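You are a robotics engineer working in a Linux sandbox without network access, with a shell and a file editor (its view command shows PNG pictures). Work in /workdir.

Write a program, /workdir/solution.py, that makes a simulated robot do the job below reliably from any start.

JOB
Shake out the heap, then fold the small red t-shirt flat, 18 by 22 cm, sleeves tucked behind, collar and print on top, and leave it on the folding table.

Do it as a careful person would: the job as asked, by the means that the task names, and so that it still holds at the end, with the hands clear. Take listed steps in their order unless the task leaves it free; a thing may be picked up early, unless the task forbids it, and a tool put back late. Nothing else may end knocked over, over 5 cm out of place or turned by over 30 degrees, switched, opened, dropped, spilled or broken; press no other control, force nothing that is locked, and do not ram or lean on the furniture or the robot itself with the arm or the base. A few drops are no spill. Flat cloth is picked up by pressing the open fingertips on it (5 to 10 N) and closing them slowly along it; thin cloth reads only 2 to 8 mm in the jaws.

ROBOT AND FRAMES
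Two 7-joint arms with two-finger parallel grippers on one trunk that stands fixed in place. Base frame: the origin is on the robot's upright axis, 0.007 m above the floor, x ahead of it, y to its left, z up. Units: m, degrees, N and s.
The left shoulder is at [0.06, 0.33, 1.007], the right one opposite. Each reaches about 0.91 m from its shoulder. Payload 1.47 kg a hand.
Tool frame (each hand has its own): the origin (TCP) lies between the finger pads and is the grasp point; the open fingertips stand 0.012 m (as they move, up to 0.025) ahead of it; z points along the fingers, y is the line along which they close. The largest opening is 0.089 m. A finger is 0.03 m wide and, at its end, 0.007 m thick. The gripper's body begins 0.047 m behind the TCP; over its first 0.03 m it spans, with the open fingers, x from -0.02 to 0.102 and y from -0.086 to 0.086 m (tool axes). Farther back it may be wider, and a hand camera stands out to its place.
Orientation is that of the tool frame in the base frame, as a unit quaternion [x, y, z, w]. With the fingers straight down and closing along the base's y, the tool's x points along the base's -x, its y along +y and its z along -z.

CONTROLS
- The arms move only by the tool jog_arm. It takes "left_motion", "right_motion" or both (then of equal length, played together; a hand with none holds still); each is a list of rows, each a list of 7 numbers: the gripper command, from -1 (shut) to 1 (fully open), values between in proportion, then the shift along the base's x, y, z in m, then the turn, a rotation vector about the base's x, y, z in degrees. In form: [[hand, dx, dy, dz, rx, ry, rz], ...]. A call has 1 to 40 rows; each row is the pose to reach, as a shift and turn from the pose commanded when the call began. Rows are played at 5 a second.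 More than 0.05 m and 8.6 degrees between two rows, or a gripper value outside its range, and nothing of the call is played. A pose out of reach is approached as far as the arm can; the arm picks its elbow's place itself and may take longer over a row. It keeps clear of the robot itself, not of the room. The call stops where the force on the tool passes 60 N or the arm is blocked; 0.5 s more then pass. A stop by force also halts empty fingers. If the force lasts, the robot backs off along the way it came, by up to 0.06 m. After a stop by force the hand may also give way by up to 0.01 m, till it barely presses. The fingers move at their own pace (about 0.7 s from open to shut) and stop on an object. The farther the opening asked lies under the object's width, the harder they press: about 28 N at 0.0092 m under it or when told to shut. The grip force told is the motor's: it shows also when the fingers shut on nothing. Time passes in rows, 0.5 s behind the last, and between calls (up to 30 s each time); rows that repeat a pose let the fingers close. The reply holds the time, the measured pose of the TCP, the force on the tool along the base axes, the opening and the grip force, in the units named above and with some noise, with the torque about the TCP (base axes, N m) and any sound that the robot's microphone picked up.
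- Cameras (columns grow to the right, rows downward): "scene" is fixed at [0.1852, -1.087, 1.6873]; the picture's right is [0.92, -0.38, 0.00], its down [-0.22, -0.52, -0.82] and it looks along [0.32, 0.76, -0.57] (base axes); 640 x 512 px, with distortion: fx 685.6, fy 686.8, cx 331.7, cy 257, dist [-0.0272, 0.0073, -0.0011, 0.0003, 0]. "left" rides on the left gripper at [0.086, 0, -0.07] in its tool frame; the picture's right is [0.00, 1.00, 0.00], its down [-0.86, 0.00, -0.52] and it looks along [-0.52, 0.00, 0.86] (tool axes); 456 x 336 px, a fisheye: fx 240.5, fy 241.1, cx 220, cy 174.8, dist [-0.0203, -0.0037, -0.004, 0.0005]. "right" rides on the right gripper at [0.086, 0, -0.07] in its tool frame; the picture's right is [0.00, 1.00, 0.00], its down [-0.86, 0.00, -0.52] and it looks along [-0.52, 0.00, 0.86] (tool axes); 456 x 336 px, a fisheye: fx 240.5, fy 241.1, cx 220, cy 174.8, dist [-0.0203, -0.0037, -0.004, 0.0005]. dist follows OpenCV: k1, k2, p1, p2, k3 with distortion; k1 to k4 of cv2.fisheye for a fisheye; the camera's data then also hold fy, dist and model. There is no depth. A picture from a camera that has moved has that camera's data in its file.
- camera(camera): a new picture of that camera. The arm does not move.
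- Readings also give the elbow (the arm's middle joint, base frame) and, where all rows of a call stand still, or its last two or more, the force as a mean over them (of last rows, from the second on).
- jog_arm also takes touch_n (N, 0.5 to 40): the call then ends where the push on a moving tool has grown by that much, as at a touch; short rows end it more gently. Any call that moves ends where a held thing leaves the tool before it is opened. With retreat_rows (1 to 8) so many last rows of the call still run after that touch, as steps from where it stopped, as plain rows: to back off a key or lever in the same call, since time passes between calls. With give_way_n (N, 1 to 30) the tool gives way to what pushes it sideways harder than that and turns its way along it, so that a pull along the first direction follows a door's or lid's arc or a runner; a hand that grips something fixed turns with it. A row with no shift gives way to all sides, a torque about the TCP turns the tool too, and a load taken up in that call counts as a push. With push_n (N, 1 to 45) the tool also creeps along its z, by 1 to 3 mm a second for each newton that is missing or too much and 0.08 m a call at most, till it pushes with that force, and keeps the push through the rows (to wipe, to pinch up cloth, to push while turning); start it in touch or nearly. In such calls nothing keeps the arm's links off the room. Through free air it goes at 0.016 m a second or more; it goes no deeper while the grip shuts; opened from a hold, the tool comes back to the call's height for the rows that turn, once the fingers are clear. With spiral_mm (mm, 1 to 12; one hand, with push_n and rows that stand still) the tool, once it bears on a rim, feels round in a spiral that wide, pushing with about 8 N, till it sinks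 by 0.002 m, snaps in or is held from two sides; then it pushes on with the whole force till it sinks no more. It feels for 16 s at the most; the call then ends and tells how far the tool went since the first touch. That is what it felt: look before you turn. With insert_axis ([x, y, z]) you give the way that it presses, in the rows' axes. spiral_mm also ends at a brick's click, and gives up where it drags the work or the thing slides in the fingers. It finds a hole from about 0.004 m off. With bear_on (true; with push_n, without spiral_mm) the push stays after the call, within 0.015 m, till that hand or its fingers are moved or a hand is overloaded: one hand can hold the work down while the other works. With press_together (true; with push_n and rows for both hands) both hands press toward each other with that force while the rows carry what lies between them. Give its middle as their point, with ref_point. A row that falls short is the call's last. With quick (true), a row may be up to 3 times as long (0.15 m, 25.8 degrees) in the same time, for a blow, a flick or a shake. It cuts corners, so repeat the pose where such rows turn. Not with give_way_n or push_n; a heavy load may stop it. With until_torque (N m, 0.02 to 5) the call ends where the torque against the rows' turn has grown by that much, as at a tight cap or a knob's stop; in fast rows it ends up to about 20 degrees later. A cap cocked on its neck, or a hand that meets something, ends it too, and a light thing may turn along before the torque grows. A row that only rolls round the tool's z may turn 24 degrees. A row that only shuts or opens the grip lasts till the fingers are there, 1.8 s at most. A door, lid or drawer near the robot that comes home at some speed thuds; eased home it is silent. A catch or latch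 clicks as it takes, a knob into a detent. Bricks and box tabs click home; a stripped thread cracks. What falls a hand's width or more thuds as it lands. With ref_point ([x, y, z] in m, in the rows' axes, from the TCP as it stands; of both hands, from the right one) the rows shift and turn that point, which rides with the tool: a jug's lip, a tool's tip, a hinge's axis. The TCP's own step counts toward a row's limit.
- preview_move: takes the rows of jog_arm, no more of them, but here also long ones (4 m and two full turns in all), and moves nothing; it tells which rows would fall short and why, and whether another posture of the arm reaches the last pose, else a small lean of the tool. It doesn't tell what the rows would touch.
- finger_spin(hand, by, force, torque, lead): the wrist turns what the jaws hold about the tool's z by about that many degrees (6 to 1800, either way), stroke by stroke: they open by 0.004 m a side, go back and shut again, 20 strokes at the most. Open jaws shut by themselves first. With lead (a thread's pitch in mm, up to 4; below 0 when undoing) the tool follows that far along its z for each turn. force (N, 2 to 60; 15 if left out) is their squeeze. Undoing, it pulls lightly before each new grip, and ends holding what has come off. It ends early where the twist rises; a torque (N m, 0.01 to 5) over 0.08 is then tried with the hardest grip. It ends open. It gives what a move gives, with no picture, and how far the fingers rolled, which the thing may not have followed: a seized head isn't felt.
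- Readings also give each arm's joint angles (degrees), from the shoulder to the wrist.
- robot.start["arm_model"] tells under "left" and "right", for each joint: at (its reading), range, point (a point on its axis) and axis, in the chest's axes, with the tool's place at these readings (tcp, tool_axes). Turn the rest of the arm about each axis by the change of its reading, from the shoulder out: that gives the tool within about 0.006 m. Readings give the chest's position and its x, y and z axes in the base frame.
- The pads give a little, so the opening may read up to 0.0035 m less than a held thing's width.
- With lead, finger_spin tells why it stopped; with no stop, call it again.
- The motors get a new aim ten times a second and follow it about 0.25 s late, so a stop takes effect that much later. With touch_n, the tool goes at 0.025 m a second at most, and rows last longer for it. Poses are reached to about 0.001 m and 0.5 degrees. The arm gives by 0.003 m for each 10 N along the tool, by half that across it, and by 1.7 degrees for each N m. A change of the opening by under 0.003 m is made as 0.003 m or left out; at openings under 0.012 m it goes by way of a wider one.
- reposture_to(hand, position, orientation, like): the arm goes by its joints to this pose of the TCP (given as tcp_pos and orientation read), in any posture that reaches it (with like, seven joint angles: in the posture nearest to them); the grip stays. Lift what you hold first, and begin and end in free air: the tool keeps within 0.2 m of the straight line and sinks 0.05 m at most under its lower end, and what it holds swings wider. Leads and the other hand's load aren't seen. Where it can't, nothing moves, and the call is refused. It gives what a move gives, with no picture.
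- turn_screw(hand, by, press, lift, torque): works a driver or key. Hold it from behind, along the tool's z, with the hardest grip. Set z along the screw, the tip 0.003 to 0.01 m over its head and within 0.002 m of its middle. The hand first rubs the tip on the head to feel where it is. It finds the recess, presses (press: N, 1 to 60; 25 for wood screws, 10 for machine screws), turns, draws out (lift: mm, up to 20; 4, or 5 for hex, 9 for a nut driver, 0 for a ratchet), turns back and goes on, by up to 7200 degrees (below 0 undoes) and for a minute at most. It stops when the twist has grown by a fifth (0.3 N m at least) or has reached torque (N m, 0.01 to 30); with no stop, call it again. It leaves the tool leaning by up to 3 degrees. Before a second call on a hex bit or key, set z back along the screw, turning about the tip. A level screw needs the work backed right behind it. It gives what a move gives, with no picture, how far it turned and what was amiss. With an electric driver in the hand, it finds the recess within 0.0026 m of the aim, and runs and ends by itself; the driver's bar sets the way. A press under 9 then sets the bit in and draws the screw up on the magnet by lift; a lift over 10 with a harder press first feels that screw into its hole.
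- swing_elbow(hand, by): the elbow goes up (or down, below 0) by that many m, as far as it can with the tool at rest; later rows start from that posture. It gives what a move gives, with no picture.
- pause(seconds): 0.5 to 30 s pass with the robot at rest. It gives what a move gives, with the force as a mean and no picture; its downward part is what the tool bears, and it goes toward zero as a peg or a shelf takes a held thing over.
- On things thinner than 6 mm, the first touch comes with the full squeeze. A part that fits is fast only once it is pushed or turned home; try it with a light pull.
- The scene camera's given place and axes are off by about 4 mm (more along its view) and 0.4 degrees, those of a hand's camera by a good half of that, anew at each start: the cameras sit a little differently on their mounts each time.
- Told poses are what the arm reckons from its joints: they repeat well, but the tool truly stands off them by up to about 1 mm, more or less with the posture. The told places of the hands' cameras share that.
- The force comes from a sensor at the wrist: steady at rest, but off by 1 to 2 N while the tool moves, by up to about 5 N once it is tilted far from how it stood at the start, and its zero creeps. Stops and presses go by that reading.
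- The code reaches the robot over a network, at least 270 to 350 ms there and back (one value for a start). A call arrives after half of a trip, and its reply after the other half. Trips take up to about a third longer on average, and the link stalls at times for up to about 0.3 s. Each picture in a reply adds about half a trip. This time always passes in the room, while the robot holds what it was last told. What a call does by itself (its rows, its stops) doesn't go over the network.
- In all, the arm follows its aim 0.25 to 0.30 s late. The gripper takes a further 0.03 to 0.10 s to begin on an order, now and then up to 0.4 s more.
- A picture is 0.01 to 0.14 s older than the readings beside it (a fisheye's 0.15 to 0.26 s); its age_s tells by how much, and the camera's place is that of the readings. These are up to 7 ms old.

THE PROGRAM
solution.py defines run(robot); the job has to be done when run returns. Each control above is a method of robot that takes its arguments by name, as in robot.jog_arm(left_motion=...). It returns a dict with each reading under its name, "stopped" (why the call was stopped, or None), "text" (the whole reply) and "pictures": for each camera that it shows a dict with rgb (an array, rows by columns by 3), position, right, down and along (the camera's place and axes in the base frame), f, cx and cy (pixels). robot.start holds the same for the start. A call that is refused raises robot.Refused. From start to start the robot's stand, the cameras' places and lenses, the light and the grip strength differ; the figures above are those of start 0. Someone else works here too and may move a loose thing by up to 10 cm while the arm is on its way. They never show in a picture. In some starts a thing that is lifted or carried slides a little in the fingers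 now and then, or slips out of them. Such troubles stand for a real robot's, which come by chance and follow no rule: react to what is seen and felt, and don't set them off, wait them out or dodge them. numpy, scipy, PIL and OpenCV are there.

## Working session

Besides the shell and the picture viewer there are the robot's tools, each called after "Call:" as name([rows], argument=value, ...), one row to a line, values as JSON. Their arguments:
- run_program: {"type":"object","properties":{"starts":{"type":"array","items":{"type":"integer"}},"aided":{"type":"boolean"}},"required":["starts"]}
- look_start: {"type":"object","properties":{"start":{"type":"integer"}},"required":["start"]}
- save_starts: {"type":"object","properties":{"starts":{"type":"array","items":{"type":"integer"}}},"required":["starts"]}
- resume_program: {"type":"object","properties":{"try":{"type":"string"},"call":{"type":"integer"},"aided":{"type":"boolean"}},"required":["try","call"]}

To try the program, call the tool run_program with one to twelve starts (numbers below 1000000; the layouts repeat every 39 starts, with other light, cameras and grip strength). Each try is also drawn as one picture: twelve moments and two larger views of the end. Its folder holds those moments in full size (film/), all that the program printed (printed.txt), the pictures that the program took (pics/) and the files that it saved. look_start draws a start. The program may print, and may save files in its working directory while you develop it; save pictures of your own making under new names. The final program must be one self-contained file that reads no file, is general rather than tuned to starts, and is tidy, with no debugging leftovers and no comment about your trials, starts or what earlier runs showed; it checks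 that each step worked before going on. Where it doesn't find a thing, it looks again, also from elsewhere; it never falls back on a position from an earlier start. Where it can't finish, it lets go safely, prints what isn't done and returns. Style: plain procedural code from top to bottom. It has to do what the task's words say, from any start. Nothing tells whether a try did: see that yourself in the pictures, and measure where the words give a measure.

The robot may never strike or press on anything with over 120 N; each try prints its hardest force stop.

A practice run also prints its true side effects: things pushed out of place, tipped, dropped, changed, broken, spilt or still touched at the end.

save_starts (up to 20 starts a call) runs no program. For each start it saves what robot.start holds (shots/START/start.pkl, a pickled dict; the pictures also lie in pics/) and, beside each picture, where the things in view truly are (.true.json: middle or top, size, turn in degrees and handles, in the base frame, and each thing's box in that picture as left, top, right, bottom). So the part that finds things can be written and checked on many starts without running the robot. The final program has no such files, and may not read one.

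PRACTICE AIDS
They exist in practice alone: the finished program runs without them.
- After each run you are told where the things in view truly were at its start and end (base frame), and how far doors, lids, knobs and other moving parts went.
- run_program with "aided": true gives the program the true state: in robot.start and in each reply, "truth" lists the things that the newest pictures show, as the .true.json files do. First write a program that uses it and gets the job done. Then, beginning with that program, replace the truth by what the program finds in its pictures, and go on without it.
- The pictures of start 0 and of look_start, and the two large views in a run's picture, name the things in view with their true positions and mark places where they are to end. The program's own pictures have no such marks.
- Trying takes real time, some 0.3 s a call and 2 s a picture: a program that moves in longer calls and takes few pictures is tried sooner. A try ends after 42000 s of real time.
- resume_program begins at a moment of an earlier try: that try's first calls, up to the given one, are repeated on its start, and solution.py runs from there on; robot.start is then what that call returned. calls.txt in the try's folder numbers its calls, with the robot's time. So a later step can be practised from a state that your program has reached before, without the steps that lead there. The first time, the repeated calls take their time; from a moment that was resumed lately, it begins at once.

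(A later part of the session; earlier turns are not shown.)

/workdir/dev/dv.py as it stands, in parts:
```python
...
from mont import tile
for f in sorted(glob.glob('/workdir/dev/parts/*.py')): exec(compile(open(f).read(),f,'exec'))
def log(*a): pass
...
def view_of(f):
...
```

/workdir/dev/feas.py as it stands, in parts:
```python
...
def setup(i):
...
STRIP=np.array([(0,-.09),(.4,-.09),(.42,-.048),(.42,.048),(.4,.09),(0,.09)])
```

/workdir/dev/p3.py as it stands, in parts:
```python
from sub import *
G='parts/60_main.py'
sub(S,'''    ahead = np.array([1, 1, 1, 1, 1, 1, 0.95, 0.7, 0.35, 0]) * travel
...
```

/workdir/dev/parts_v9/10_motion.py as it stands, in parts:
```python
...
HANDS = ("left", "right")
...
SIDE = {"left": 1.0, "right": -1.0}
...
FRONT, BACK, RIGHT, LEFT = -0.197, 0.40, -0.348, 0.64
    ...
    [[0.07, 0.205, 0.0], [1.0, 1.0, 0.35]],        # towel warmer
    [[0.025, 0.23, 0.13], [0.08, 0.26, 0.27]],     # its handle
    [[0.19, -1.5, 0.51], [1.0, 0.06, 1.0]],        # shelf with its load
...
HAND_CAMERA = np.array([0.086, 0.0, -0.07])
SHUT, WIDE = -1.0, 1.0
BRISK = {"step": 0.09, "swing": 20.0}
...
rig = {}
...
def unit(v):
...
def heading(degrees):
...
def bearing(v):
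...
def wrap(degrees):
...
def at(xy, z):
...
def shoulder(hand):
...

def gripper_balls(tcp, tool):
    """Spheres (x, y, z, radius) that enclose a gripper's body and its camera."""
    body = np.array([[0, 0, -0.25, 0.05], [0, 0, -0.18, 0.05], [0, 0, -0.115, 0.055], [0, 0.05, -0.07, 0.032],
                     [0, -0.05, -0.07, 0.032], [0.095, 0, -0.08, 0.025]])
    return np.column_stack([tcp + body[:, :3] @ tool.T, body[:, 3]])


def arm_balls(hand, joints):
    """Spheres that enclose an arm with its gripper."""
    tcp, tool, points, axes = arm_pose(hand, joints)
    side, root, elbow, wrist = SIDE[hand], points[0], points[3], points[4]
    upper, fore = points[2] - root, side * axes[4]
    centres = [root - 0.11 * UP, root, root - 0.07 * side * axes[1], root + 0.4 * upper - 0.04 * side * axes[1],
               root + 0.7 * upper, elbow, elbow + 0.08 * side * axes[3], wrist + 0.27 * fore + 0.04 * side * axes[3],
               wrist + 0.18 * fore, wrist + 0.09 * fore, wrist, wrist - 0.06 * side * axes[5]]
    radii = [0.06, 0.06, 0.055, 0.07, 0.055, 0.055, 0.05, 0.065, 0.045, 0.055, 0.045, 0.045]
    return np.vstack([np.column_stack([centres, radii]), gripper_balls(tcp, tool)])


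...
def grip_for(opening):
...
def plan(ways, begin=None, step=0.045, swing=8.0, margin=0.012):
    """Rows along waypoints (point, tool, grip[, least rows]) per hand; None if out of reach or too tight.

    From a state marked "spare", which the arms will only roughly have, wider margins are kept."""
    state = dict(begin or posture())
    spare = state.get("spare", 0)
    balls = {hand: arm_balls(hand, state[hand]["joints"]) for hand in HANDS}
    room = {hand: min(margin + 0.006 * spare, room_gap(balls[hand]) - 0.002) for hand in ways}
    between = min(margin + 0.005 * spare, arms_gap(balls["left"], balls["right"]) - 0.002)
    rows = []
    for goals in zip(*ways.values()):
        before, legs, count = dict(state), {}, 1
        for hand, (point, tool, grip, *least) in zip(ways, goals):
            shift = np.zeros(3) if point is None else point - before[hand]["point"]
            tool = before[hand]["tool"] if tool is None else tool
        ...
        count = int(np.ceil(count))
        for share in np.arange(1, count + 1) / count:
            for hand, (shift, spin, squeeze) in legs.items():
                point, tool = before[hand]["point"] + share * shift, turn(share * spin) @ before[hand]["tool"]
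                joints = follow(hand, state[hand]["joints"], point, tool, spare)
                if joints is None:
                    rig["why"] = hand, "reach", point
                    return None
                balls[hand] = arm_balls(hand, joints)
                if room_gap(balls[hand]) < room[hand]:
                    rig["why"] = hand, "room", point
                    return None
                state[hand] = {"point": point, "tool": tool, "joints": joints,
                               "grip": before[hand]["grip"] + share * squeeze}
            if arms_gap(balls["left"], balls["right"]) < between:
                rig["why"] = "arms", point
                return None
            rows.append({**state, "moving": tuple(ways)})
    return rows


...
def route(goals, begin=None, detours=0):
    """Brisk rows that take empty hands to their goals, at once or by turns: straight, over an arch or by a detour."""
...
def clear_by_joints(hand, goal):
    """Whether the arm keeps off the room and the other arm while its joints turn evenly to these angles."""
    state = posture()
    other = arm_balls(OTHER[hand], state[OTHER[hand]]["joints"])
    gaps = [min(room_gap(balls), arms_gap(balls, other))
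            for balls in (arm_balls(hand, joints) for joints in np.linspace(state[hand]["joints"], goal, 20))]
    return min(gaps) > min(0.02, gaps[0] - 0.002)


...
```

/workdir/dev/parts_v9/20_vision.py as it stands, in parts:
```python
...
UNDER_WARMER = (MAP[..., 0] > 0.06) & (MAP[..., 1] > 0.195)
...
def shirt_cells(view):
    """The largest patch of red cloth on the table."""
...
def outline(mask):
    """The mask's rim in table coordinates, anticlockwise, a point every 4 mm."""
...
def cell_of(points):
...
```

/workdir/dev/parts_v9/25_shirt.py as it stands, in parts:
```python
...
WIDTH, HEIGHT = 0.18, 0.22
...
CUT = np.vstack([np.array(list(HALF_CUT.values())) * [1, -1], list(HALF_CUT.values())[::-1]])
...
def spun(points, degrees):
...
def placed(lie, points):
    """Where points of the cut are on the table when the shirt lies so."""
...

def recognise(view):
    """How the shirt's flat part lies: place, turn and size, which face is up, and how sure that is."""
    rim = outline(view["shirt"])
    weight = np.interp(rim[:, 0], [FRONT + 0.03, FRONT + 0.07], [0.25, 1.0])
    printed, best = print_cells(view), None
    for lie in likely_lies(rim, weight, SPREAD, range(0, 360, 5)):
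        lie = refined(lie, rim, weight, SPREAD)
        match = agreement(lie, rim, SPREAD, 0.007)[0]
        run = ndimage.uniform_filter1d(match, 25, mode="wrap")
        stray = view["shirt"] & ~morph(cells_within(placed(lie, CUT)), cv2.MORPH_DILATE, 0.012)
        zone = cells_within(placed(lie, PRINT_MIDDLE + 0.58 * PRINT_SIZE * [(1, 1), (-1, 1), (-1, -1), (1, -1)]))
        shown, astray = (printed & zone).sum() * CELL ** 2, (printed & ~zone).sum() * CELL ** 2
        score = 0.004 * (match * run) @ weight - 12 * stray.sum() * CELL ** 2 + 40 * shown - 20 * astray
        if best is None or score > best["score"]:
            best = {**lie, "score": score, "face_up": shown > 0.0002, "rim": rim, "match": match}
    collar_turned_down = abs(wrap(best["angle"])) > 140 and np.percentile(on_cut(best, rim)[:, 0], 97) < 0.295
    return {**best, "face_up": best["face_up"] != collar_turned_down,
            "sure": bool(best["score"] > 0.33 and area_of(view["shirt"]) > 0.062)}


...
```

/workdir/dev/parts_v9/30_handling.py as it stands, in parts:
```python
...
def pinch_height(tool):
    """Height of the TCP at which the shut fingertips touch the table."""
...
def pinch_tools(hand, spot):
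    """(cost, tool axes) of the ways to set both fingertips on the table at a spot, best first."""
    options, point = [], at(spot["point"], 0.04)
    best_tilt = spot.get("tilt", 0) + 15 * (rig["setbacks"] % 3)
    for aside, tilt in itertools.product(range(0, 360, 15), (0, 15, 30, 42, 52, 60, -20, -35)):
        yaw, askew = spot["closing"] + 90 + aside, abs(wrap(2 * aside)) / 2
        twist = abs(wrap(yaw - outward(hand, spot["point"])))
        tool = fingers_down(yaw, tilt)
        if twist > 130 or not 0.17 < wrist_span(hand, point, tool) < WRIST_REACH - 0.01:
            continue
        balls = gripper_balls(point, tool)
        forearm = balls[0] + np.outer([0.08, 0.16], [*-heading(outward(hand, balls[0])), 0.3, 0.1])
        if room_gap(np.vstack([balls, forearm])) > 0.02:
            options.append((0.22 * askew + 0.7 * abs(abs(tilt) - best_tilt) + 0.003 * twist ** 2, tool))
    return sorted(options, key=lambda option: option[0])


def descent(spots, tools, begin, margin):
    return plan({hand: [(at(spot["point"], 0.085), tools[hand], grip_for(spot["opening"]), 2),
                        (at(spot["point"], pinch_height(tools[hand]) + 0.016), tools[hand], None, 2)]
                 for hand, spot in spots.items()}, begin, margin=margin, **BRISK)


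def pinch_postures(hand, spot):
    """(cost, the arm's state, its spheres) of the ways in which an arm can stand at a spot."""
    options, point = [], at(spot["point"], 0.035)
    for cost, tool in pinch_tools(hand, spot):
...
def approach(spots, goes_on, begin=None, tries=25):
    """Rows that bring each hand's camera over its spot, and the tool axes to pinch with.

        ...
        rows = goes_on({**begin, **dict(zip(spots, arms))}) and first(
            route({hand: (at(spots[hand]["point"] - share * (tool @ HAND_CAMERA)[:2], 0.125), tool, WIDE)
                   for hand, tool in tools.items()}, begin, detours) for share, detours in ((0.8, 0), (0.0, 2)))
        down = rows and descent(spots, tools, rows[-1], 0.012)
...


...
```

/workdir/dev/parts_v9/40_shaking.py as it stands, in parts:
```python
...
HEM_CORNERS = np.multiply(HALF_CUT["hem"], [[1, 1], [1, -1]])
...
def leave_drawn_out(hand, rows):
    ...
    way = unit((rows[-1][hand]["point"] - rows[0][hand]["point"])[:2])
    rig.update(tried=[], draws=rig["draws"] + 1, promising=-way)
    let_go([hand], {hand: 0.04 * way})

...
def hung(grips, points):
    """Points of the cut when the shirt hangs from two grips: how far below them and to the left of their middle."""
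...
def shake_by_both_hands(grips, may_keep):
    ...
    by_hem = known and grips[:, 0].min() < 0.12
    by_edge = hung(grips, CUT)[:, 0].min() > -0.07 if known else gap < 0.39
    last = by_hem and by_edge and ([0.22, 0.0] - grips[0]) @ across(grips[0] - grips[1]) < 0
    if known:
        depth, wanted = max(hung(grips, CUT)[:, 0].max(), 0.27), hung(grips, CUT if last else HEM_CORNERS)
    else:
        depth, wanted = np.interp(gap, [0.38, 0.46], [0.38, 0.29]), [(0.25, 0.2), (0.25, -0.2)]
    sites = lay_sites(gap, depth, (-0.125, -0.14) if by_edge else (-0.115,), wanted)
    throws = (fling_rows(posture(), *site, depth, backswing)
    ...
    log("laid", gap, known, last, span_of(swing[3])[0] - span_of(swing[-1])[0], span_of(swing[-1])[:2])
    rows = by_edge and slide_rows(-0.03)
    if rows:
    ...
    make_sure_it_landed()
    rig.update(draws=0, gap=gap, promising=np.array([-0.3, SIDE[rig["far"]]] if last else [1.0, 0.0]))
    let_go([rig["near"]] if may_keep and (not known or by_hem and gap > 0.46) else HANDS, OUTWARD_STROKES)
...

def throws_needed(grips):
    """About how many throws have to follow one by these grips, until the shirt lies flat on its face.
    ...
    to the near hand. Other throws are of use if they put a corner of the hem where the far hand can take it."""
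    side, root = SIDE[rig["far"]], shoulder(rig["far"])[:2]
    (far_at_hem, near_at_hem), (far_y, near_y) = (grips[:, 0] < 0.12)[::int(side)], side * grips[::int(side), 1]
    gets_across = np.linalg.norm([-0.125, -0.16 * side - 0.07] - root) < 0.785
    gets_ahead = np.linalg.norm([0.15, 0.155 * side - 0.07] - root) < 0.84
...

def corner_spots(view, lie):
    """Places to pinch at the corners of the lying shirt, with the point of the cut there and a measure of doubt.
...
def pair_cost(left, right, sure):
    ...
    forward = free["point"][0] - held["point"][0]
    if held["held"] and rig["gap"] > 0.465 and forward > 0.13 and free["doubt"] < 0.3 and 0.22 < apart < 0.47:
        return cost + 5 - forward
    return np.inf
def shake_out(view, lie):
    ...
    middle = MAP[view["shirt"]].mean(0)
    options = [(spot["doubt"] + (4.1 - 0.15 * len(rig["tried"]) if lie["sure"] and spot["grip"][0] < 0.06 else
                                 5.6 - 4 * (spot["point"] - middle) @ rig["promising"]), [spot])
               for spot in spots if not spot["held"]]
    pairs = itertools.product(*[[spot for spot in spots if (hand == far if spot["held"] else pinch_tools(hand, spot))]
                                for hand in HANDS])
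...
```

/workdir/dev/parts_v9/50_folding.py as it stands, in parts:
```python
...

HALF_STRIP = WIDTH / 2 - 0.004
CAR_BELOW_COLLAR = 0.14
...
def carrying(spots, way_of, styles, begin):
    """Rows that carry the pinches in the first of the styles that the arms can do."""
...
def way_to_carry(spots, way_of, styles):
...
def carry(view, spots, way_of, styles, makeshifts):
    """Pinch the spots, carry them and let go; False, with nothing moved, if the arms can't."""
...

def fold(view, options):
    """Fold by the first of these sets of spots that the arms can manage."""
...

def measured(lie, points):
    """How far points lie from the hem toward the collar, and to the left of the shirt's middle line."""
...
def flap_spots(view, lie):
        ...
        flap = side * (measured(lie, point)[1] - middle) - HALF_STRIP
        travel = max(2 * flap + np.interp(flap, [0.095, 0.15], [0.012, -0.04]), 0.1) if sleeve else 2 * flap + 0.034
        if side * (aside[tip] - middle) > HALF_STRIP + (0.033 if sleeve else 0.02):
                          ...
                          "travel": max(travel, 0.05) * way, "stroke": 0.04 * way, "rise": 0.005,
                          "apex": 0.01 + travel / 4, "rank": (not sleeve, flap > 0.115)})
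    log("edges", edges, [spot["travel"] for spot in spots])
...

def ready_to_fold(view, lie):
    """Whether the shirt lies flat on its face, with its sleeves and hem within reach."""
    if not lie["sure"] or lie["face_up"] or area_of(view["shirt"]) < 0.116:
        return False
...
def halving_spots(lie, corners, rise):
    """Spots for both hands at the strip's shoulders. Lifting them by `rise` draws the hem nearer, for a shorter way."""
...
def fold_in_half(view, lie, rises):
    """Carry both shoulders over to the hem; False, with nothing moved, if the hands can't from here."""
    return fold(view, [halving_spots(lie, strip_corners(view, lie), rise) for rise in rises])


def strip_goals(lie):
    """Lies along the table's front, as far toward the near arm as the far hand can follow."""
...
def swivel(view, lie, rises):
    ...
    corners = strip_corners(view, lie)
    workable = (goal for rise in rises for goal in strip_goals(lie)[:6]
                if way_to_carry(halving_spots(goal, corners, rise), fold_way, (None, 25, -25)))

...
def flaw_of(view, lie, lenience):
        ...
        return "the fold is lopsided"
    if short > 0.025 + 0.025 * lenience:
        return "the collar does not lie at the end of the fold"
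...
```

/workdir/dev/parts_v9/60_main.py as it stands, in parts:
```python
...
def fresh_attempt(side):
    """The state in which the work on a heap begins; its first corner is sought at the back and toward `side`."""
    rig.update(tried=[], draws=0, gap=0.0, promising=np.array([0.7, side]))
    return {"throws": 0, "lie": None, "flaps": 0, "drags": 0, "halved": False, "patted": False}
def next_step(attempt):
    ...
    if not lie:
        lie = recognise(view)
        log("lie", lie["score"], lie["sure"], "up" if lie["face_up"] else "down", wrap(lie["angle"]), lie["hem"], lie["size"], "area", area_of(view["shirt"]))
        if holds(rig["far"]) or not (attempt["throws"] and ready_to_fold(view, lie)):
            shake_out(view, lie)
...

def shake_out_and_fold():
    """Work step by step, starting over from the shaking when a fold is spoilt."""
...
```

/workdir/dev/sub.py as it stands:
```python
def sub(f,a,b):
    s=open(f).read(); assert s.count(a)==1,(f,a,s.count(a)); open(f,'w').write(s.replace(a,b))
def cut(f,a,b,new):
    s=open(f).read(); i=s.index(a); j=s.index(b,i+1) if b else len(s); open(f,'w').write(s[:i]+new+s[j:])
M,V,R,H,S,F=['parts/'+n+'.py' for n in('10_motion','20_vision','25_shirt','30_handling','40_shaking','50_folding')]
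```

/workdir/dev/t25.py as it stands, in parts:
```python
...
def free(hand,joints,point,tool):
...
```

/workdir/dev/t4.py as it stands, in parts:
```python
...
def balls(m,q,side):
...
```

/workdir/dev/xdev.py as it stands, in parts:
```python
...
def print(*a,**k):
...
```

```bash
cd /workdir/dev; cat > p4.py <<'E'
from sub import *
# ---- safety model
cut(M,'def gripper_balls','    """Spheres that enclose an arm','''def gripper_balls(tcp, tool, grip):
    """Spheres (x, y, z, radius) that enclose a gripper's body, its camera and its fingers."""
    spread = 0.018 * (grip + 1)
    body = np.array([[0, 0, -0.25, 0.05], [0, 0, -0.18, 0.05], [0, 0, -0.115, 0.055], [0, 0.05, -0.07, 0.032],
                     [0, -0.05, -0.07, 0.032], [0.095, 0, -0.08, 0.025], [0, spread, 0, 0.025], [0, -spread, 0, 0.025]])
    centres = tcp + body[:, :3] @ tool.T
    centres[-2:, 2] = centres[-2:, 2].clip(0.06)  # the fingers may touch the table, but nothing else
    return np.column_stack([centres, body[:, 3]])


def arm_balls(hand, joints, grip=SHUT):
''')
sub(M,'gripper_balls(tcp, tool)])','gripper_balls(tcp, tool, grip)])')
sub(M,'''    [[0.025, 0.23, 0.13]''','''    [[0.055, 0.19, 0.28], [1.0, 1.0, 0.365]],      # its upper edge, which the forearms pass
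    [[0.025, 0.23, 0.13]''')
sub(M,'arm_balls(hand, state[hand]["joints"]) for hand in HANDS}','arm_balls(hand, state[hand]["joints"], state[hand]["grip"]) for hand in HANDS}')
sub(M,'''                balls[hand] = arm_balls(hand, joints)
''','''                grip = before[hand]["grip"] + share * squeeze
                balls[hand] = arm_balls(hand, joints, grip)
''')
sub(M,'''"joints": joints,
                               "grip": before[hand]["grip"] + share * squeeze}''','''"joints": joints, "grip": grip}''')
sub(M,'(arm_balls(hand, joints) for joints in np.linspace','(arm_balls(hand, joints, WIDE) for joints in np.linspace')
sub(H,'balls = gripper_balls(point, tool)','balls = gripper_balls(point, tool, SHUT)')
# ---- pinch point and close look
sub(H,'''def descent(spots, tools, begin, margin):
    return plan({hand: [(at(spot["point"], 0.085), tools[hand], grip_for(spot["opening"]), 2),
                        (at(spot["point"], pinch_height(tools[hand]) + 0.016), tools[hand], None, 2)]
                 for hand, spot in spots.items()}, begin, margin=margin, **BRISK)
''','''def descent(spots, tools, begin, margin):
    """Rows down to just over the spots. The tips of tilted fingers land ahead of the TCP, which stays back for that."""
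    ways = {}
    for hand, tool in tools.items():
        ahead = max(0.0, 0.0225 * np.linalg.norm(tool[:2, 2]) + 0.015 * tool[2, 2])
        point, grip = spots[hand]["point"] - ahead * unit(tool[:2, 2]), grip_for(spots[hand]["opening"])
        ways[hand] = [(at(point, z), tool, grip, 2) for z in (0.085, pinch_height(tool) + 0.016)]
    return plan(ways, begin, margin=margin, **BRISK)
''')
sub(H,'''            route({hand: (at(spots[hand]["point"] - share * (tool @ HAND_CAMERA)[:2], 0.125), tool, WIDE)
                   for hand, tool in tools.items()}, begin, detours) for share, detours in ((0.8, 0), (0.0, 2)))''',
'''            route({hand: (at(spots[hand]["point"] - (tool @ over)[:2], 0.125), tool, WIDE) for hand, tool in tools.items()},
                  begin, detours) for over, detours in ((0.8 * HAND_CAMERA, 0), ([0, 0, 0.04], 2)))''')
# ---- policy
sub(S,'''    side, root = SIDE[rig["far"]], shoulder(rig["far"])[:2]
''','''    side = SIDE[rig["far"]]
''')
cut(S,'    gets_across = np.linalg','def corner_spots','''    crossing = np.interp(far_reach(-0.125, -0.16), [0.78, 0.82, 0.86, 0.92], [0, 0.8, 1.3, 3])
    gets_ahead = far_reach(0.12, 0.155) < 0.85
    if far_at_hem and near_at_hem:
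        off = np.linalg.norm(HEM_CORNERS[:, None] - grips, axis=2).min(0).max()
        return min(4 * off, 0.6) + (0 if far_y > near_y else 1.1 + crossing)
    if not far_at_hem and not near_at_hem:
        if abs(far_y - near_y) < 0.36:
            return 4.2
        return (1.1 if gets_ahead else 2.7) if far_y > near_y else (2.6 if gets_ahead else 3.7)
    if far_y * near_y < 0.015:
        return 2.9 if far_at_hem else 4.0 + 0.4 * crossing
    overhang = -6 * hung(grips, CUT)[:, 0].min()
    if far_at_hem:
        return overhang + (1.4 if far_y > 0 else 0.75 + 1.3 * max(crossing - 1, 0))
    return overhang + (0.8 + crossing if far_y > 0 else 2.5 + 1.6 * crossing)


''')
sub(S,'def throws_needed','''def far_reach(x, aside):
    """How far it is from the far shoulder to a place of a thrown shirt, `aside` of its middle toward the far arm."""
    return np.linalg.norm([x, SIDE[rig["far"]] * aside - 0.07] - shoulder(rig["far"])[:2])


def throws_needed''')
sub(S,'''rig["gap"] > 0.465 and forward > 0.13 and free["doubt"] < 0.3 and 0.22 < apart < 0.47:
        return cost + 5 - forward''','''forward > 0.1 + 0.25 * free["doubt"] and free["doubt"] < 0.25 and 0.18 < apart < 0.45:
        return cost + 5 - 2 * forward''')
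sub(S,'''    options = [(spot["doubt"] + (4.1 - 0.15 * len(rig["tried"]) if lie["sure"] and spot["grip"][0] < 0.06 else
                                 5.6 - 4 * (spot["point"] - middle) @ rig["promising"]), [spot])
               for spot in spots if not spot["held"]]
''','''    options = [(draw_cost(spot, middle, lie["sure"]), [spot]) for spot in spots if not spot["held"]]
''')
sub(S,'def shake_out','''def draw_cost(spot, middle, sure):
    """The like for drawing the shirt out by one spot, which then ends up in the far hand."""
    if sure and spot["grip"][0] < 0.06:
        return spot["doubt"] + 4.1 - 0.4 * np.sign(SIDE[rig["far"]] * spot["grip"][1]) - 0.15 * len(rig["tried"])
    return spot["doubt"] + 5.6 - 4 * (spot["point"] - middle) @ rig["promising"]


def shake_out''')
sub(S,'''    by_edge = hung(grips, CUT)[:, 0].min() > -0.07 if known else gap < 0.39
''','''    by_edge = hung(grips, CUT)[:, 0].min() > -0.07 if known else gap < 0.39
    by_sleeves = not by_hem and not by_edge and (known or not may_keep)
    to_front = by_edge or by_sleeves and far_reach(0.12, 0.155) < 0.87
''')
sub(S,'(-0.125, -0.14) if by_edge else','(-0.125, -0.14) if to_front else')
sub(S,'rows = by_edge and slide_rows','rows = to_front and slide_rows')
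sub(S,'''rig.update(draws=0, gap=gap, promising=np.array([-0.3, SIDE[rig["far"]]] if last else [1.0, 0.0]))''',
'''rig.update(draws=0, promising=np.array([-0.3, SIDE[rig["far"]]] if last else [1.0, 0.0]),
               leftward=unit(grips[0] - grips[1])[0] if known and by_edge else None)''')
sub(S,'rig.update(tried=[], draws=rig["draws"] + 1, promising=-way)','rig.update(tried=[], draws=rig["draws"] + 1, promising=-way, leftward=None)')
sub(R,'''def recognise(view):
    """How the shirt's flat part lies: place, turn and size, which face is up, and how sure that is."""''','''def recognise(view, leftward=None):
    """How the shirt's flat part lies: place, turn and size, which face is up, and how sure that is.

    `leftward` (-1 to 1) tells how far the collar should point to the left after the last throw, if that is known."""''')
sub(R,'''        if best is None or score''','''        if leftward is not None:
            score -= 0.4 * max(abs(heading(lie["angle"])[1] - leftward) - 0.35, 0)
        if best is None or score''')
# ---- folding
sub(F,'HALF_STRIP = WIDTH / 2 - 0.004','HALF_STRIP = WIDTH / 2 - 0.01')
sub(F,'def ready_to_fold(view, lie):','def ready_to_fold(view, lie, lenience):')
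sub(F,'< 0.116:','< 0.126 - 0.013 * lenience:')
sub(F,'''    if short > 0.025 + 0.025 * lenience:''','''    if abs(short - 0.004) > 0.022 + 0.02 * lenience:''')
sub(F,'''    rim = outline(view["shirt"])
    along, aside = measured(lie, rim)
    edges''','''    rim = outline(view["shirt"])
    rim = rim[(rim[:, 0] < 0.04) | (rim[:, 1] < 0.16)]  # no pinch right by the towel warmer
    along, aside = measured(lie, rim)
    edges''')
N='parts/60_main.py'
sub(N,'gap=0.0,','leftward=None,')
sub(N,'lie = recognise(view)','lie = recognise(view, rig["leftward"])')
sub(N,'ready_to_fold(view, lie))','ready_to_fold(view, lie, lenience))')
E
python3 p4.py; python3 - <<'E'
from dv import *
for k,l in (('29.85s017',.95),('29.137s017',.95),('24.59s047',.95),('24.59s072',.95),('24.59s087',.95),('29.85s037',-.95),('29.80s024',.95),('29.107s042',.95)):
    r,n=k.split('s'); a,b=r.split('.'); v=view_of(glob.glob(f'../runs/0{a}_start{b}/s{n}_top*')[0]); v['shirt']=shirt_cells(v); C=v['truth']['own_corners']
    print(k,round(bearing(v['truth']['neck']-C[:2].mean(0))),[(round(x['score'],2),round(wrap(x['angle'])),bool(x['face_up'])) for x in (recognise(v),recognise(v,l))])
E
cat wt.sh kb.sh; cat ew.py
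```

```text
29.85s017 85 [(np.float64(0.59), 170, False), (np.float64(0.52), 81, False)]
29.137s017 91 [(np.float64(0.58), 173, False), (np.float64(0.47), 82, False)]
24.59s047 173 [(np.float64(0.72), 173, False), (np.float64(0.53), 173, False)]
24.59s072 150 [(np.float64(0.57), 168, False), (np.float64(0.41), 168, False)]
24.59s087 174 [(np.float64(0.72), 177, False), (np.float64(0.56), 86, False)]
29.85s037 -72 [(np.float64(0.43), -85, False), (np.float64(0.43), -85, False)]
29.80s024 88 [(np.float64(0.5), 78, True), (np.float64(0.5), 78, True)]
29.107s042 108 [(np.float64(0.36), 89, False), (np.float64(0.36), 89, False)]
#!/bin/bash
rm -rf /tmp/fake/w_start*; export OMP_NUM_THREADS=1 OPENBLAS_NUM_THREADS=1
echo "$@" | xargs -n1 -P2 timeout 280 python3 world.py
python3 brief.py /tmp/fake/w_start*
#!/bin/bash
export OMP_NUM_THREADS=1 OPENBLAS_NUM_THREADS=1
echo "$@" | xargs -n2 -P2 timeout 560 python3 kb.py | sort -k2 -n | paste -d'|' - -
CAP1,CAP2,WALL=250,450,6000
def variant(): pass
_flaw=flaw_of
def flaw_of(*a):
    photograph('scene'); f=_flaw(*a); print('done' if not f else 'Not',f); return f
```

```bash
cd /workdir/dev; cat > p5.py <<'E'
from sub import *
sub(F,'[0.095, 0.15], [0.012','[0.1, 0.155], [0.012')
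sub(F,'flap > 0.115','flap > 0.12')
cut(F,'def fold(view','def measured','''def fold(view, options, last_resort=True):
    """Fold by the first of these sets of spots that the arms can manage; with the wrists leaning back as a last resort."""
    choices = [(spots, leans) for spots in options for leans in ((45, 25), (8, None, -8))]
    choices += [(spots, (-25,)) for spots in options if last_resort]
    return any(carry(view, spots, fold_way, leans, (None, 0, -20, -40)) for spots, leans in choices)


''')
sub(F,'for rise in rises])\n','for rise in rises], len(rises) > 1)\n')
sub(F,'''    workable = (goal for rise in rises for goal in strip_goals(lie)[:6]
                if way_to_carry(halving_spots(goal, corners, rise), fold_way, (None, 25, -25)))''','''    workable = (goal for leans in ((None, 25, 0), (-25,)) for rise in rises for goal in strip_goals(lie)[:6]
                if way_to_carry(halving_spots(goal, corners, rise), fold_way, leans))''')
E
python3 p5.py; cat kb.py
```

```text
"""kinematic benchmark of the fold stage: kb.py seeds..."""
from feas import *
import dv,time
from fake import Fake
out=[]; VERB=os.environ.get('V')
def lg(*a):
    if a[0]=='goal': out.append(str((100*a[1]['hem']).round()))
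    if a[0]=='stroke': out.append('('+','.join(str(round(100*x)) for x in a[1:])+')')
    if a[0]=='carry':
        ok=a[-1] is True; s=list(a[1].values())[0]
        out.append(('.' if not VERB else '\n   '+('D' if s[2] is None else f'S{s[2]}')+str(a[2])+str([x if isinstance(x,str) else x.round(2).tolist() for x in a[-1] or ()])) if not ok else f'D{len(a[1])}' if s[2] is None else 'F' if len(a[1])==1 else f' S{s[2]}/{a[2][0]}')
dv.log=lg; dv.photograph=lambda c:None; dv.local_shift=lambda *a:(rng.normal(0,0.003,2),0)
if VERB=='2':
    import collections; CNT=collections.Counter(); _fo=dv.follow; LAST={}
    def fo(h,j,*a):
        LAST['j']=j; return _fo(h,j,*a)
    dv.follow=fo
    def tracer(n):
        f=getattr(dv,n)
        def w(*a,**k):
            r=f(*a,**k)
            if not r: CNT[n[:4]+':'+'/'.join(x[:5] for x in rig['why'] if isinstance(x,str))+(str((LAST['j'][[1,2,3,5]]/20).round().astype(int)*20) if 'reach' in rig['why'][:2][1:2] and len(rig['why'])==3 else '') if len(rig['why'])==3 else n[:4]+':arms']+=1
            return r
        setattr(dv,n,w)
    for n in('route','descent','carrying'): tracer(n)
    def lg2(*a):
        lg(*a)
        if a[0]=='carry': out.append('' if a[-1] is True else str(CNT.most_common(4))); CNT.clear()
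    dv.log=lg2
for seed in map(int,sys.argv[1:]):
    i=seed%39; rng=np.random.default_rng(seed); setup(i); out.clear(); t=time.time()
    rob=Fake(i); rob.r.update({k:np.array(v).tolist() for k,v in rig['now'].items()}); rig.update(robot=rob,now=dict(rob.r))
    lie=dict(hem=np.array([rng.uniform(-0.20,-0.15),rng.uniform(-0.13,-0.07)]),angle=rng.uniform(-10,8),size=1)
    if os.environ.get("SIDEWAYS"):
        sg=SIDE[rig["far"]]*int(os.environ["SIDEWAYS"]); g=np.array([(0.008,-sg*0.148),(0.312,-sg*0.236)])[::int(sg)]; gap=np.linalg.norm(g[0]-g[1]); W=hung(g,CUT); site=lay_sites(gap,W[:,0].max(),(-0.125,-0.14),W)[0]; out.append(str(site[0].round(2))+str(site[1]))
        a=90-bearing(g[0]-g[1]); lie=dict(hem=site[0]+[-0.04,0]-spun(g.mean(0),a),angle=a+rng.normal(0,3),size=1)
    def see(poly):
        view_from(FRONT-0.03,np.clip(placed(lie,[.21,0])[1]+(0,0,.15,-.1)[rig['setbacks']%4],-0.17,0.1)); return ideal(lie,poly)
    try:
        v=see(CUT); sp=flap_spots(v,lie)
        for s in sp:
            try: fold_flap(v,s)
            except Hindered as e: out.append('<'+str(e)[:30]+'>'); put_down(False)
            see(CUT)
        for k in range(5):
            v=see(dv.STRIP)
            try:
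                if fold_in_half(v,lie,(0.01,0.19,0.233) if k else (0.01,)): break
                g=swivel(v,lie,(0.01,0.19,0.233)); a=g['angle']+rng.normal(0,3.5)
                lie=dict(hem=placed(g,[.21,0])+rng.normal(0,0.01,2)-0.21*heading(a),angle=a,size=1); rig['setbacks']=0
            except Hindered as e: out.append('<'+str(e)[-20:]+'>'); put_down(False); rig['setbacks']+=1
        else: out.append('FAIL')
        see(CUT)
    except Hindered as e: out.append('!!'+str(e))
    print(seed,round(rig['yaw']),''.join(out),f'{time.time()-t:.0f}s',flush=True)
```

```bash
cd /workdir/dev; sed -i 's/v=see(dv.STRIP)/v=see(dv.STRIP*[1,0.93])/; s/^        see(CUT)$/        see(CUT); [pat(placed(lie,[0.11+a,0]),lie["angle"]+90) for a in (0.07,0.02,-0.03,-0.075)]; see(CUT)/' kb.py; sed -i "s/    if a\[0\]=='stroke'.*/    if a[0]=='stroke' and min(a[1:] or [0])<0.02: out.append('(0)')\n    if a[0]=='no pat': out.append('p')/" kb.py; time ./kb.sh $(seq 0 38) 46 59 68 41 50 56
```

```text
11 -49 FF..FF..[-2. 11.]D2 S0.01/45 7s|17 -49 FFFF..[-2. 11.]D2 S0.01/45 5s
2 -49 FFFF..[-2. 19.].D2. S0.01/8 11s|41 -49 FFFF..[-2. 19.].D2. S0.01/8 9s
50 -49 FFFF..[-2. 11.]D2 S0.01/45 6s|56 -49 FFFF..[-2. 11.]D2 S0.01/45 5s
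20 -43 FF......<could not reach the shirt's si>.F..[-9. 40.].D2..... S0.233/8 37s|29 -43 FF...F......<could not reach the shirt's si>..[-9. 36.]..D2..... S0.233/8 32s
59 -43 FF......<could not reach the shirt's si>.F...[-13.  16.]D2.........[-9. 40.].D2.........[-9. 40.].D2.........<oulders within reach>.........[-9. 37.].D2FAIL 163s|68 -43 FF......<could not reach the shirt's si>...F..[-9. 36.]..D2..... S0.233/8 28s
46 -39 FFFF..[-9. 33.].D2(0)... S0.19/8 28s|7 -39 FFFF..[-9. 33.]..D2... S0.19/8 17s
9 -7 FFFF..[-2. 18.].D2. S0.01/8 7s|14 -6 FFFF..[-2. 18.].D2. S0.01/8 7s
19 -5 FFFF..[-2. 16.]D2. S0.01/8 7s|28 -5 FFFF..[-2. 16.].D2. S0.01/8 8s
8 -5 FFFF..[-2. 18.]D2. S0.01/8(0) 7s|26 -4 FFFF..[-2. 16.].D2. S0.01/8 7s
4 -4 FFFF..[-2. 16.].D2. S0.01/8 9s|1 -3 FFFF..[-2. 13.]D2. S0.01/8 8s
35 -3 FFFF..[-2. 17.].D2. S0.01/8 8s|38 -3 FFFF..[-2. 16.].D2. S0.01/8 7s
30 -2 FFFF..[-2. 18.]D2. S0.01/8 6s|0 -1 FFFF..[-2. 13.]D2 S0.01/45 6s
21 -1 FFFF..[-2. 15.]D2. S0.01/8 6s|12 0 FFFF..[-2. 16.]D2. S0.01/8 8s
34 0 FFFF..[-2. 12.]D2 S0.01/45 5s|25 1 FFFF..[-2. 13.]D2 S0.01/45 4s
37 1 FFFF..[-2. 12.]D2 S0.01/45 4s|15 2 FFFF..[-2. 11.]D2 S0.01/45 4s
5 40 FFFF..[ -2. -26.]D2 S0.01/45 5s|10 44 FFFF..[ -2. -26.]D2 S0.01/45 4s
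22 47 FFFF..[ -2. -26.]D2 S0.01/45 5s|23 47 FFFF..[ -2. -26.]D2 S0.01/45 5s
31 47 FFFF..[ -2. -26.]D2 S0.01/45 4s|32 47 FFFF..[ -2. -26.]D2 S0.01/45 5s
13 48 FFFF..[ -2. -26.]D2 S0.01/45 4s|27 48 FFFF..[ -2. -26.]D2 S0.01/45 4s
18 49 FFFF..[ -2. -26.]D2 S0.01/45 5s|33 49 FFF.F..[ -2. -26.].D2 S0.01/45 6s
6 49 FFFF..[ -2. -26.]D2 S0.01/45 5s|24 50 FFFF..[ -2. -26.].D2 S0.01/45 8s
36 51 FFF.F..[ -2. -26.].D2 S0.01/45 6s|16 52 FFFF..[ -2. -26.]D2 S0.01/45 5s
3 52 FFFF..[ -2. -26.].D2(0) S0.01/45 7s|
real	5m51.582s
user	8m43.394s
sys	0m1.158s
```

```bash
cd /workdir/dev; cat feas.py | head -30; sed -i 's/^        for k in range(5):/        for k in range(0 if os.environ.get("FLAPS") else 5):/' kb.py; (FLAPS=1 V=2 python3 kb.py 20 29 | cut -c1-260) & (mkdir -p /tmp/old; cp -r parts_v9 /tmp/old/parts; cp *.py /tmp/old/; cd /tmp/old; sed -i 's#/workdir/dev/parts#/tmp/old/parts#' dv.py; FLAPS=1 python3 kb.py 20 29 59 68); wait
```

```text
from dv import *
def setup(i):
    R,o=true_frame(i); s=load(i); rig.update(start=s,now=s,grip={h:1.0 for h in HANDS},luck=np.random.default_rng(0),setbacks=0,why=None,draws=0,gap=0,promising=np.array([0.7,0]),tried=[])
    set_frame(np.degrees(np.arctan2(R[1,0],R[0,0])),o); rig['near']=min(HANDS,key=lambda h:np.linalg.norm(shoulder(h)[:2]-[0,-0.05])); rig['far']=OTHER[rig['near']]
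    now={}
    for h,poses in((rig['far'],parking_poses(rig['far'])),(rig['near'],lookout_poses(rig['near'],FRONT-0.03,-0.07))):
        for p,M,_ in poses:
            q=min((np.array([a,0,0,90,0,90,0.]) for a in range(-150,151,5)),key=lambda q:np.linalg.norm(arm_pose(h,q)[0]-p)); p0,M0=arm_pose(h,q)[:2]
            for k in np.linspace(0,1,12):
                q=None if q is None else follow(h,q,p0+k*(p-p0),turn(k*turn_between(M0,M))@M0)
            if q is not None and room_gap(arm_balls(h,q))>0.015: break
        now.update({h+'_joint angles':q,h+'_tcp_pos':rig['axes']@p+rig['origin'],h+'_orientation':Rotation.from_matrix(rig['axes']@M).as_quat(),h+'_gripper_width':0.089})
    rig['now']=now
def ideal(lie,poly):
    m=cells_within(placed(lie,poly)); return {'shirt':m,'seen':m|True}
STRIP=np.array([(0,-.09),(.4,-.09),(.42,-.048),(.42,.048),(.4,.09),(0,.09)])
20 -43 FF....<could not reach the shirt's si>.FFAIL 3s
29 -43 FF...F.FFAIL 3s
20 -43 FF
   S0.005(45, 25)['right', 'reach', [-0.18, -0.21, 0.08]][('carr:right/reach[-40   0 160  80]', 2), ('rout:right/reach[-60 -20 140 100]', 1), ('desc:right/reach[-40 -20 140  80]', 1), ('carr:right/reach[-20   0 160  80]', 1)]
   S0.005(8, None, -8)['right', 'reach', [-0.18, -0.21, 0.08]][('carr:right/reach[-40   0 160  80]', 4), ('rout:right/reach[-40 -20 140 100]', 1), ('desc:right/reach[-20 -20 140  80]', 1), ('carr:right/reach[-40  20 140 100]', 1)]
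   S0.005(45, 25)['right', 'reach', [-0.18, -0.21, 0.08]][]
   S0.005(8, None, -8)['right', 'reach', [-0.18, -0.21, 0.08]][]
   S0.005(-25,)['right', 'reach', [-0.17, -0.2, 0.08]][('carr:right/reach[-40   0 140  80]', 2), ('carr:right/reach[-40   0 160  80]', 2), ('carr:right/reach[-20   0 140 100]', 1), ('carr:right/reach[-40  20 140 100]', 1)]
   S0.005(-25,)['right', 'reach', [-0.17, -0.2, 0.08]][]<could not reach the shirt's si>
   S0.005(45, 25)['right', 'reach', [-0.16, -0.03, 0.09]][('carr:right/reach[-20   0 160  80]', 2), ('carr:right/reach[-20 -40 140 100]', 2), ('carr:right/reach[-40   0 160  80]', 1), ('carr:right/reach[-20   0 140  80]', 1)]FFAIL 3s
29 -43 FF
   S0.005(45, 25)['right', 'reach', [-0.18, 0.01, 0.08]][('carr:right/reach[-20   0 160  80]', 2), ('carr:right/reach[-40 -40 160  80]', 1), ('carr:right/reach[-20   0 160  60]', 1), ('carr:right/reach[-20 -40 140  80]', 1)]
   S0.005(8, None, -8)['right', 'reach', [-0.18, -0.01, 0.08]][('carr:right/reach[-40   0 160  80]', 3), ('carr:right/reach[-20   0 160  80]', 1), ('carr:right/reach[-20 -20 140  80]', 1), ('carr:right/reach[-40 -20 160  80]', 1)]
   S0.005(45, 25)['arms', [-0.18, -0.03, 0.09]][('carr:arms', 11), ('carr:left/reach[ 80 -20  40  60]', 1)]F
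   S0.005(45, 25)['right', 'reach', [-0.18, -0.19, 0.08]][('carr:right/reach[-40  40 160  80]', 2), ('carr:right/reach[-20   0 160  80]', 2), ('carr:right/reach[-20   0 160  60]', 1), ('carr:right/reach[-20  20 140  80]', 1)]
   S0.005(8, None, -8)['right', 'reach', [-0.18, -0.17, 0.09]][('carr:right/reach[-40   0 160  80]', 2), ('carr:right/reach[-20   0 160  80]', 2), ('carr:right/reach[-20   0 140  80]', 1), ('carr:right/reach[-20 -20 160  60]', 1)]
   S0.005(45, 25)['right', 'reach', [-0.18, -0.17, 0.09]][]
   S0.005(8, None, -8)['right', 'reach', [-0.18, -0.17, 0.09]][]
   S0.005(-25,)['right', 'reach', [-0.18, -0.18, 0.09]][('carr:right/reach[-40   0 140  80]', 2), ('carr:right/reach[-20 -20 160  80]', 2), ('carr:right/reach[-20   0 160  80]', 1), ('carr:right/reach[-40   0 160  80]', 1)]
   S0.005(-25,)['right', 'reach', [-0.18, -0.18, 0.09]][]<could not reach the shirt's si>FAIL 4s
59 -43 FF....<could not reach the shirt's si>.FFAIL 3s
68 -43 FF....<could not reach the shirt's si>...FFAIL 3s
```

```bash
cd /workdir/dev; cat > t88.py <<'E'
from feas import *
i=int(sys.argv[1]); setup(i); out=[]
C=np.array([(0.395,0.072),(0.395,-0.072),(0.01,0.072),(0.01,-0.072)])
for ang in (-110,-100,-90,-80,70,80,90,100):
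    row=[]
    for ym in np.arange(-0.1,0.27,0.04):
        g={'hem':np.array([FRONT+0.02-spun(STRIP*[1,0.93],ang)[:,0].min(),ym-0.21*heading(ang)[1]]),'angle':ang,'size':1}
        r='  . '
        if UNDER_WARMER[cell_of(placed(g,STRIP))].any(): r='  w '
        else:
          for rise in (0.01,0.19,0.233):
            sp=halving_spots(g,C,rise)
            if approach(sp,lambda st:carrying(sp,fold_way,(None,25,0),st),tries=6): r='%3d '%(rise*100); break
        row.append(r)
    out.append('%d %4d '%(i,ang)+''.join(row))
print('\n'.join(out))
E
export OMP_NUM_THREADS=1 OPENBLAS_NUM_THREADS=1; time (python3 t88.py 20 & python3 t88.py 29; wait)
```

```text
29 -110   .   .   .   .   w   w   w   w   w   w 
29 -100   .   .   .   w   w   w   w   w   w   w 
29  -90   .   .   .   .   .  23   .   .   .   . 
29  -80   .   .   .   .   .   .   .   .   .   . 
29   70   .   .   .   w   w   w   w   w   w   w 
29   80   .   .   .   .   w   w   w   w   w   w 
29   90   .   .   .   .   .   .   .   .   .   . 
29  100   .   .   .   .   .   .   .   .   .   . 
20 -110   .   .   .  19   w   w   w   w   w   w 
20 -100   .   .   .   w   w   w   w   w   w   w 
20  -90   .   .   .   .   .  23   .   .   .   . 
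20  -80   .   .   .   .   .   .   .   .   .   . 
20   70   .   .   .   w   w   w   w   w   w   w 
20   80   .   .   .   .   w   w   w   w   w   w 
20   90   .   .   .   .   .   .   .   .   .   . 
20  100   .   .  23   .   .   .   .   .   .   . 
real	1m29.592s
user	2m52.798s
sys	0m0.083s
```

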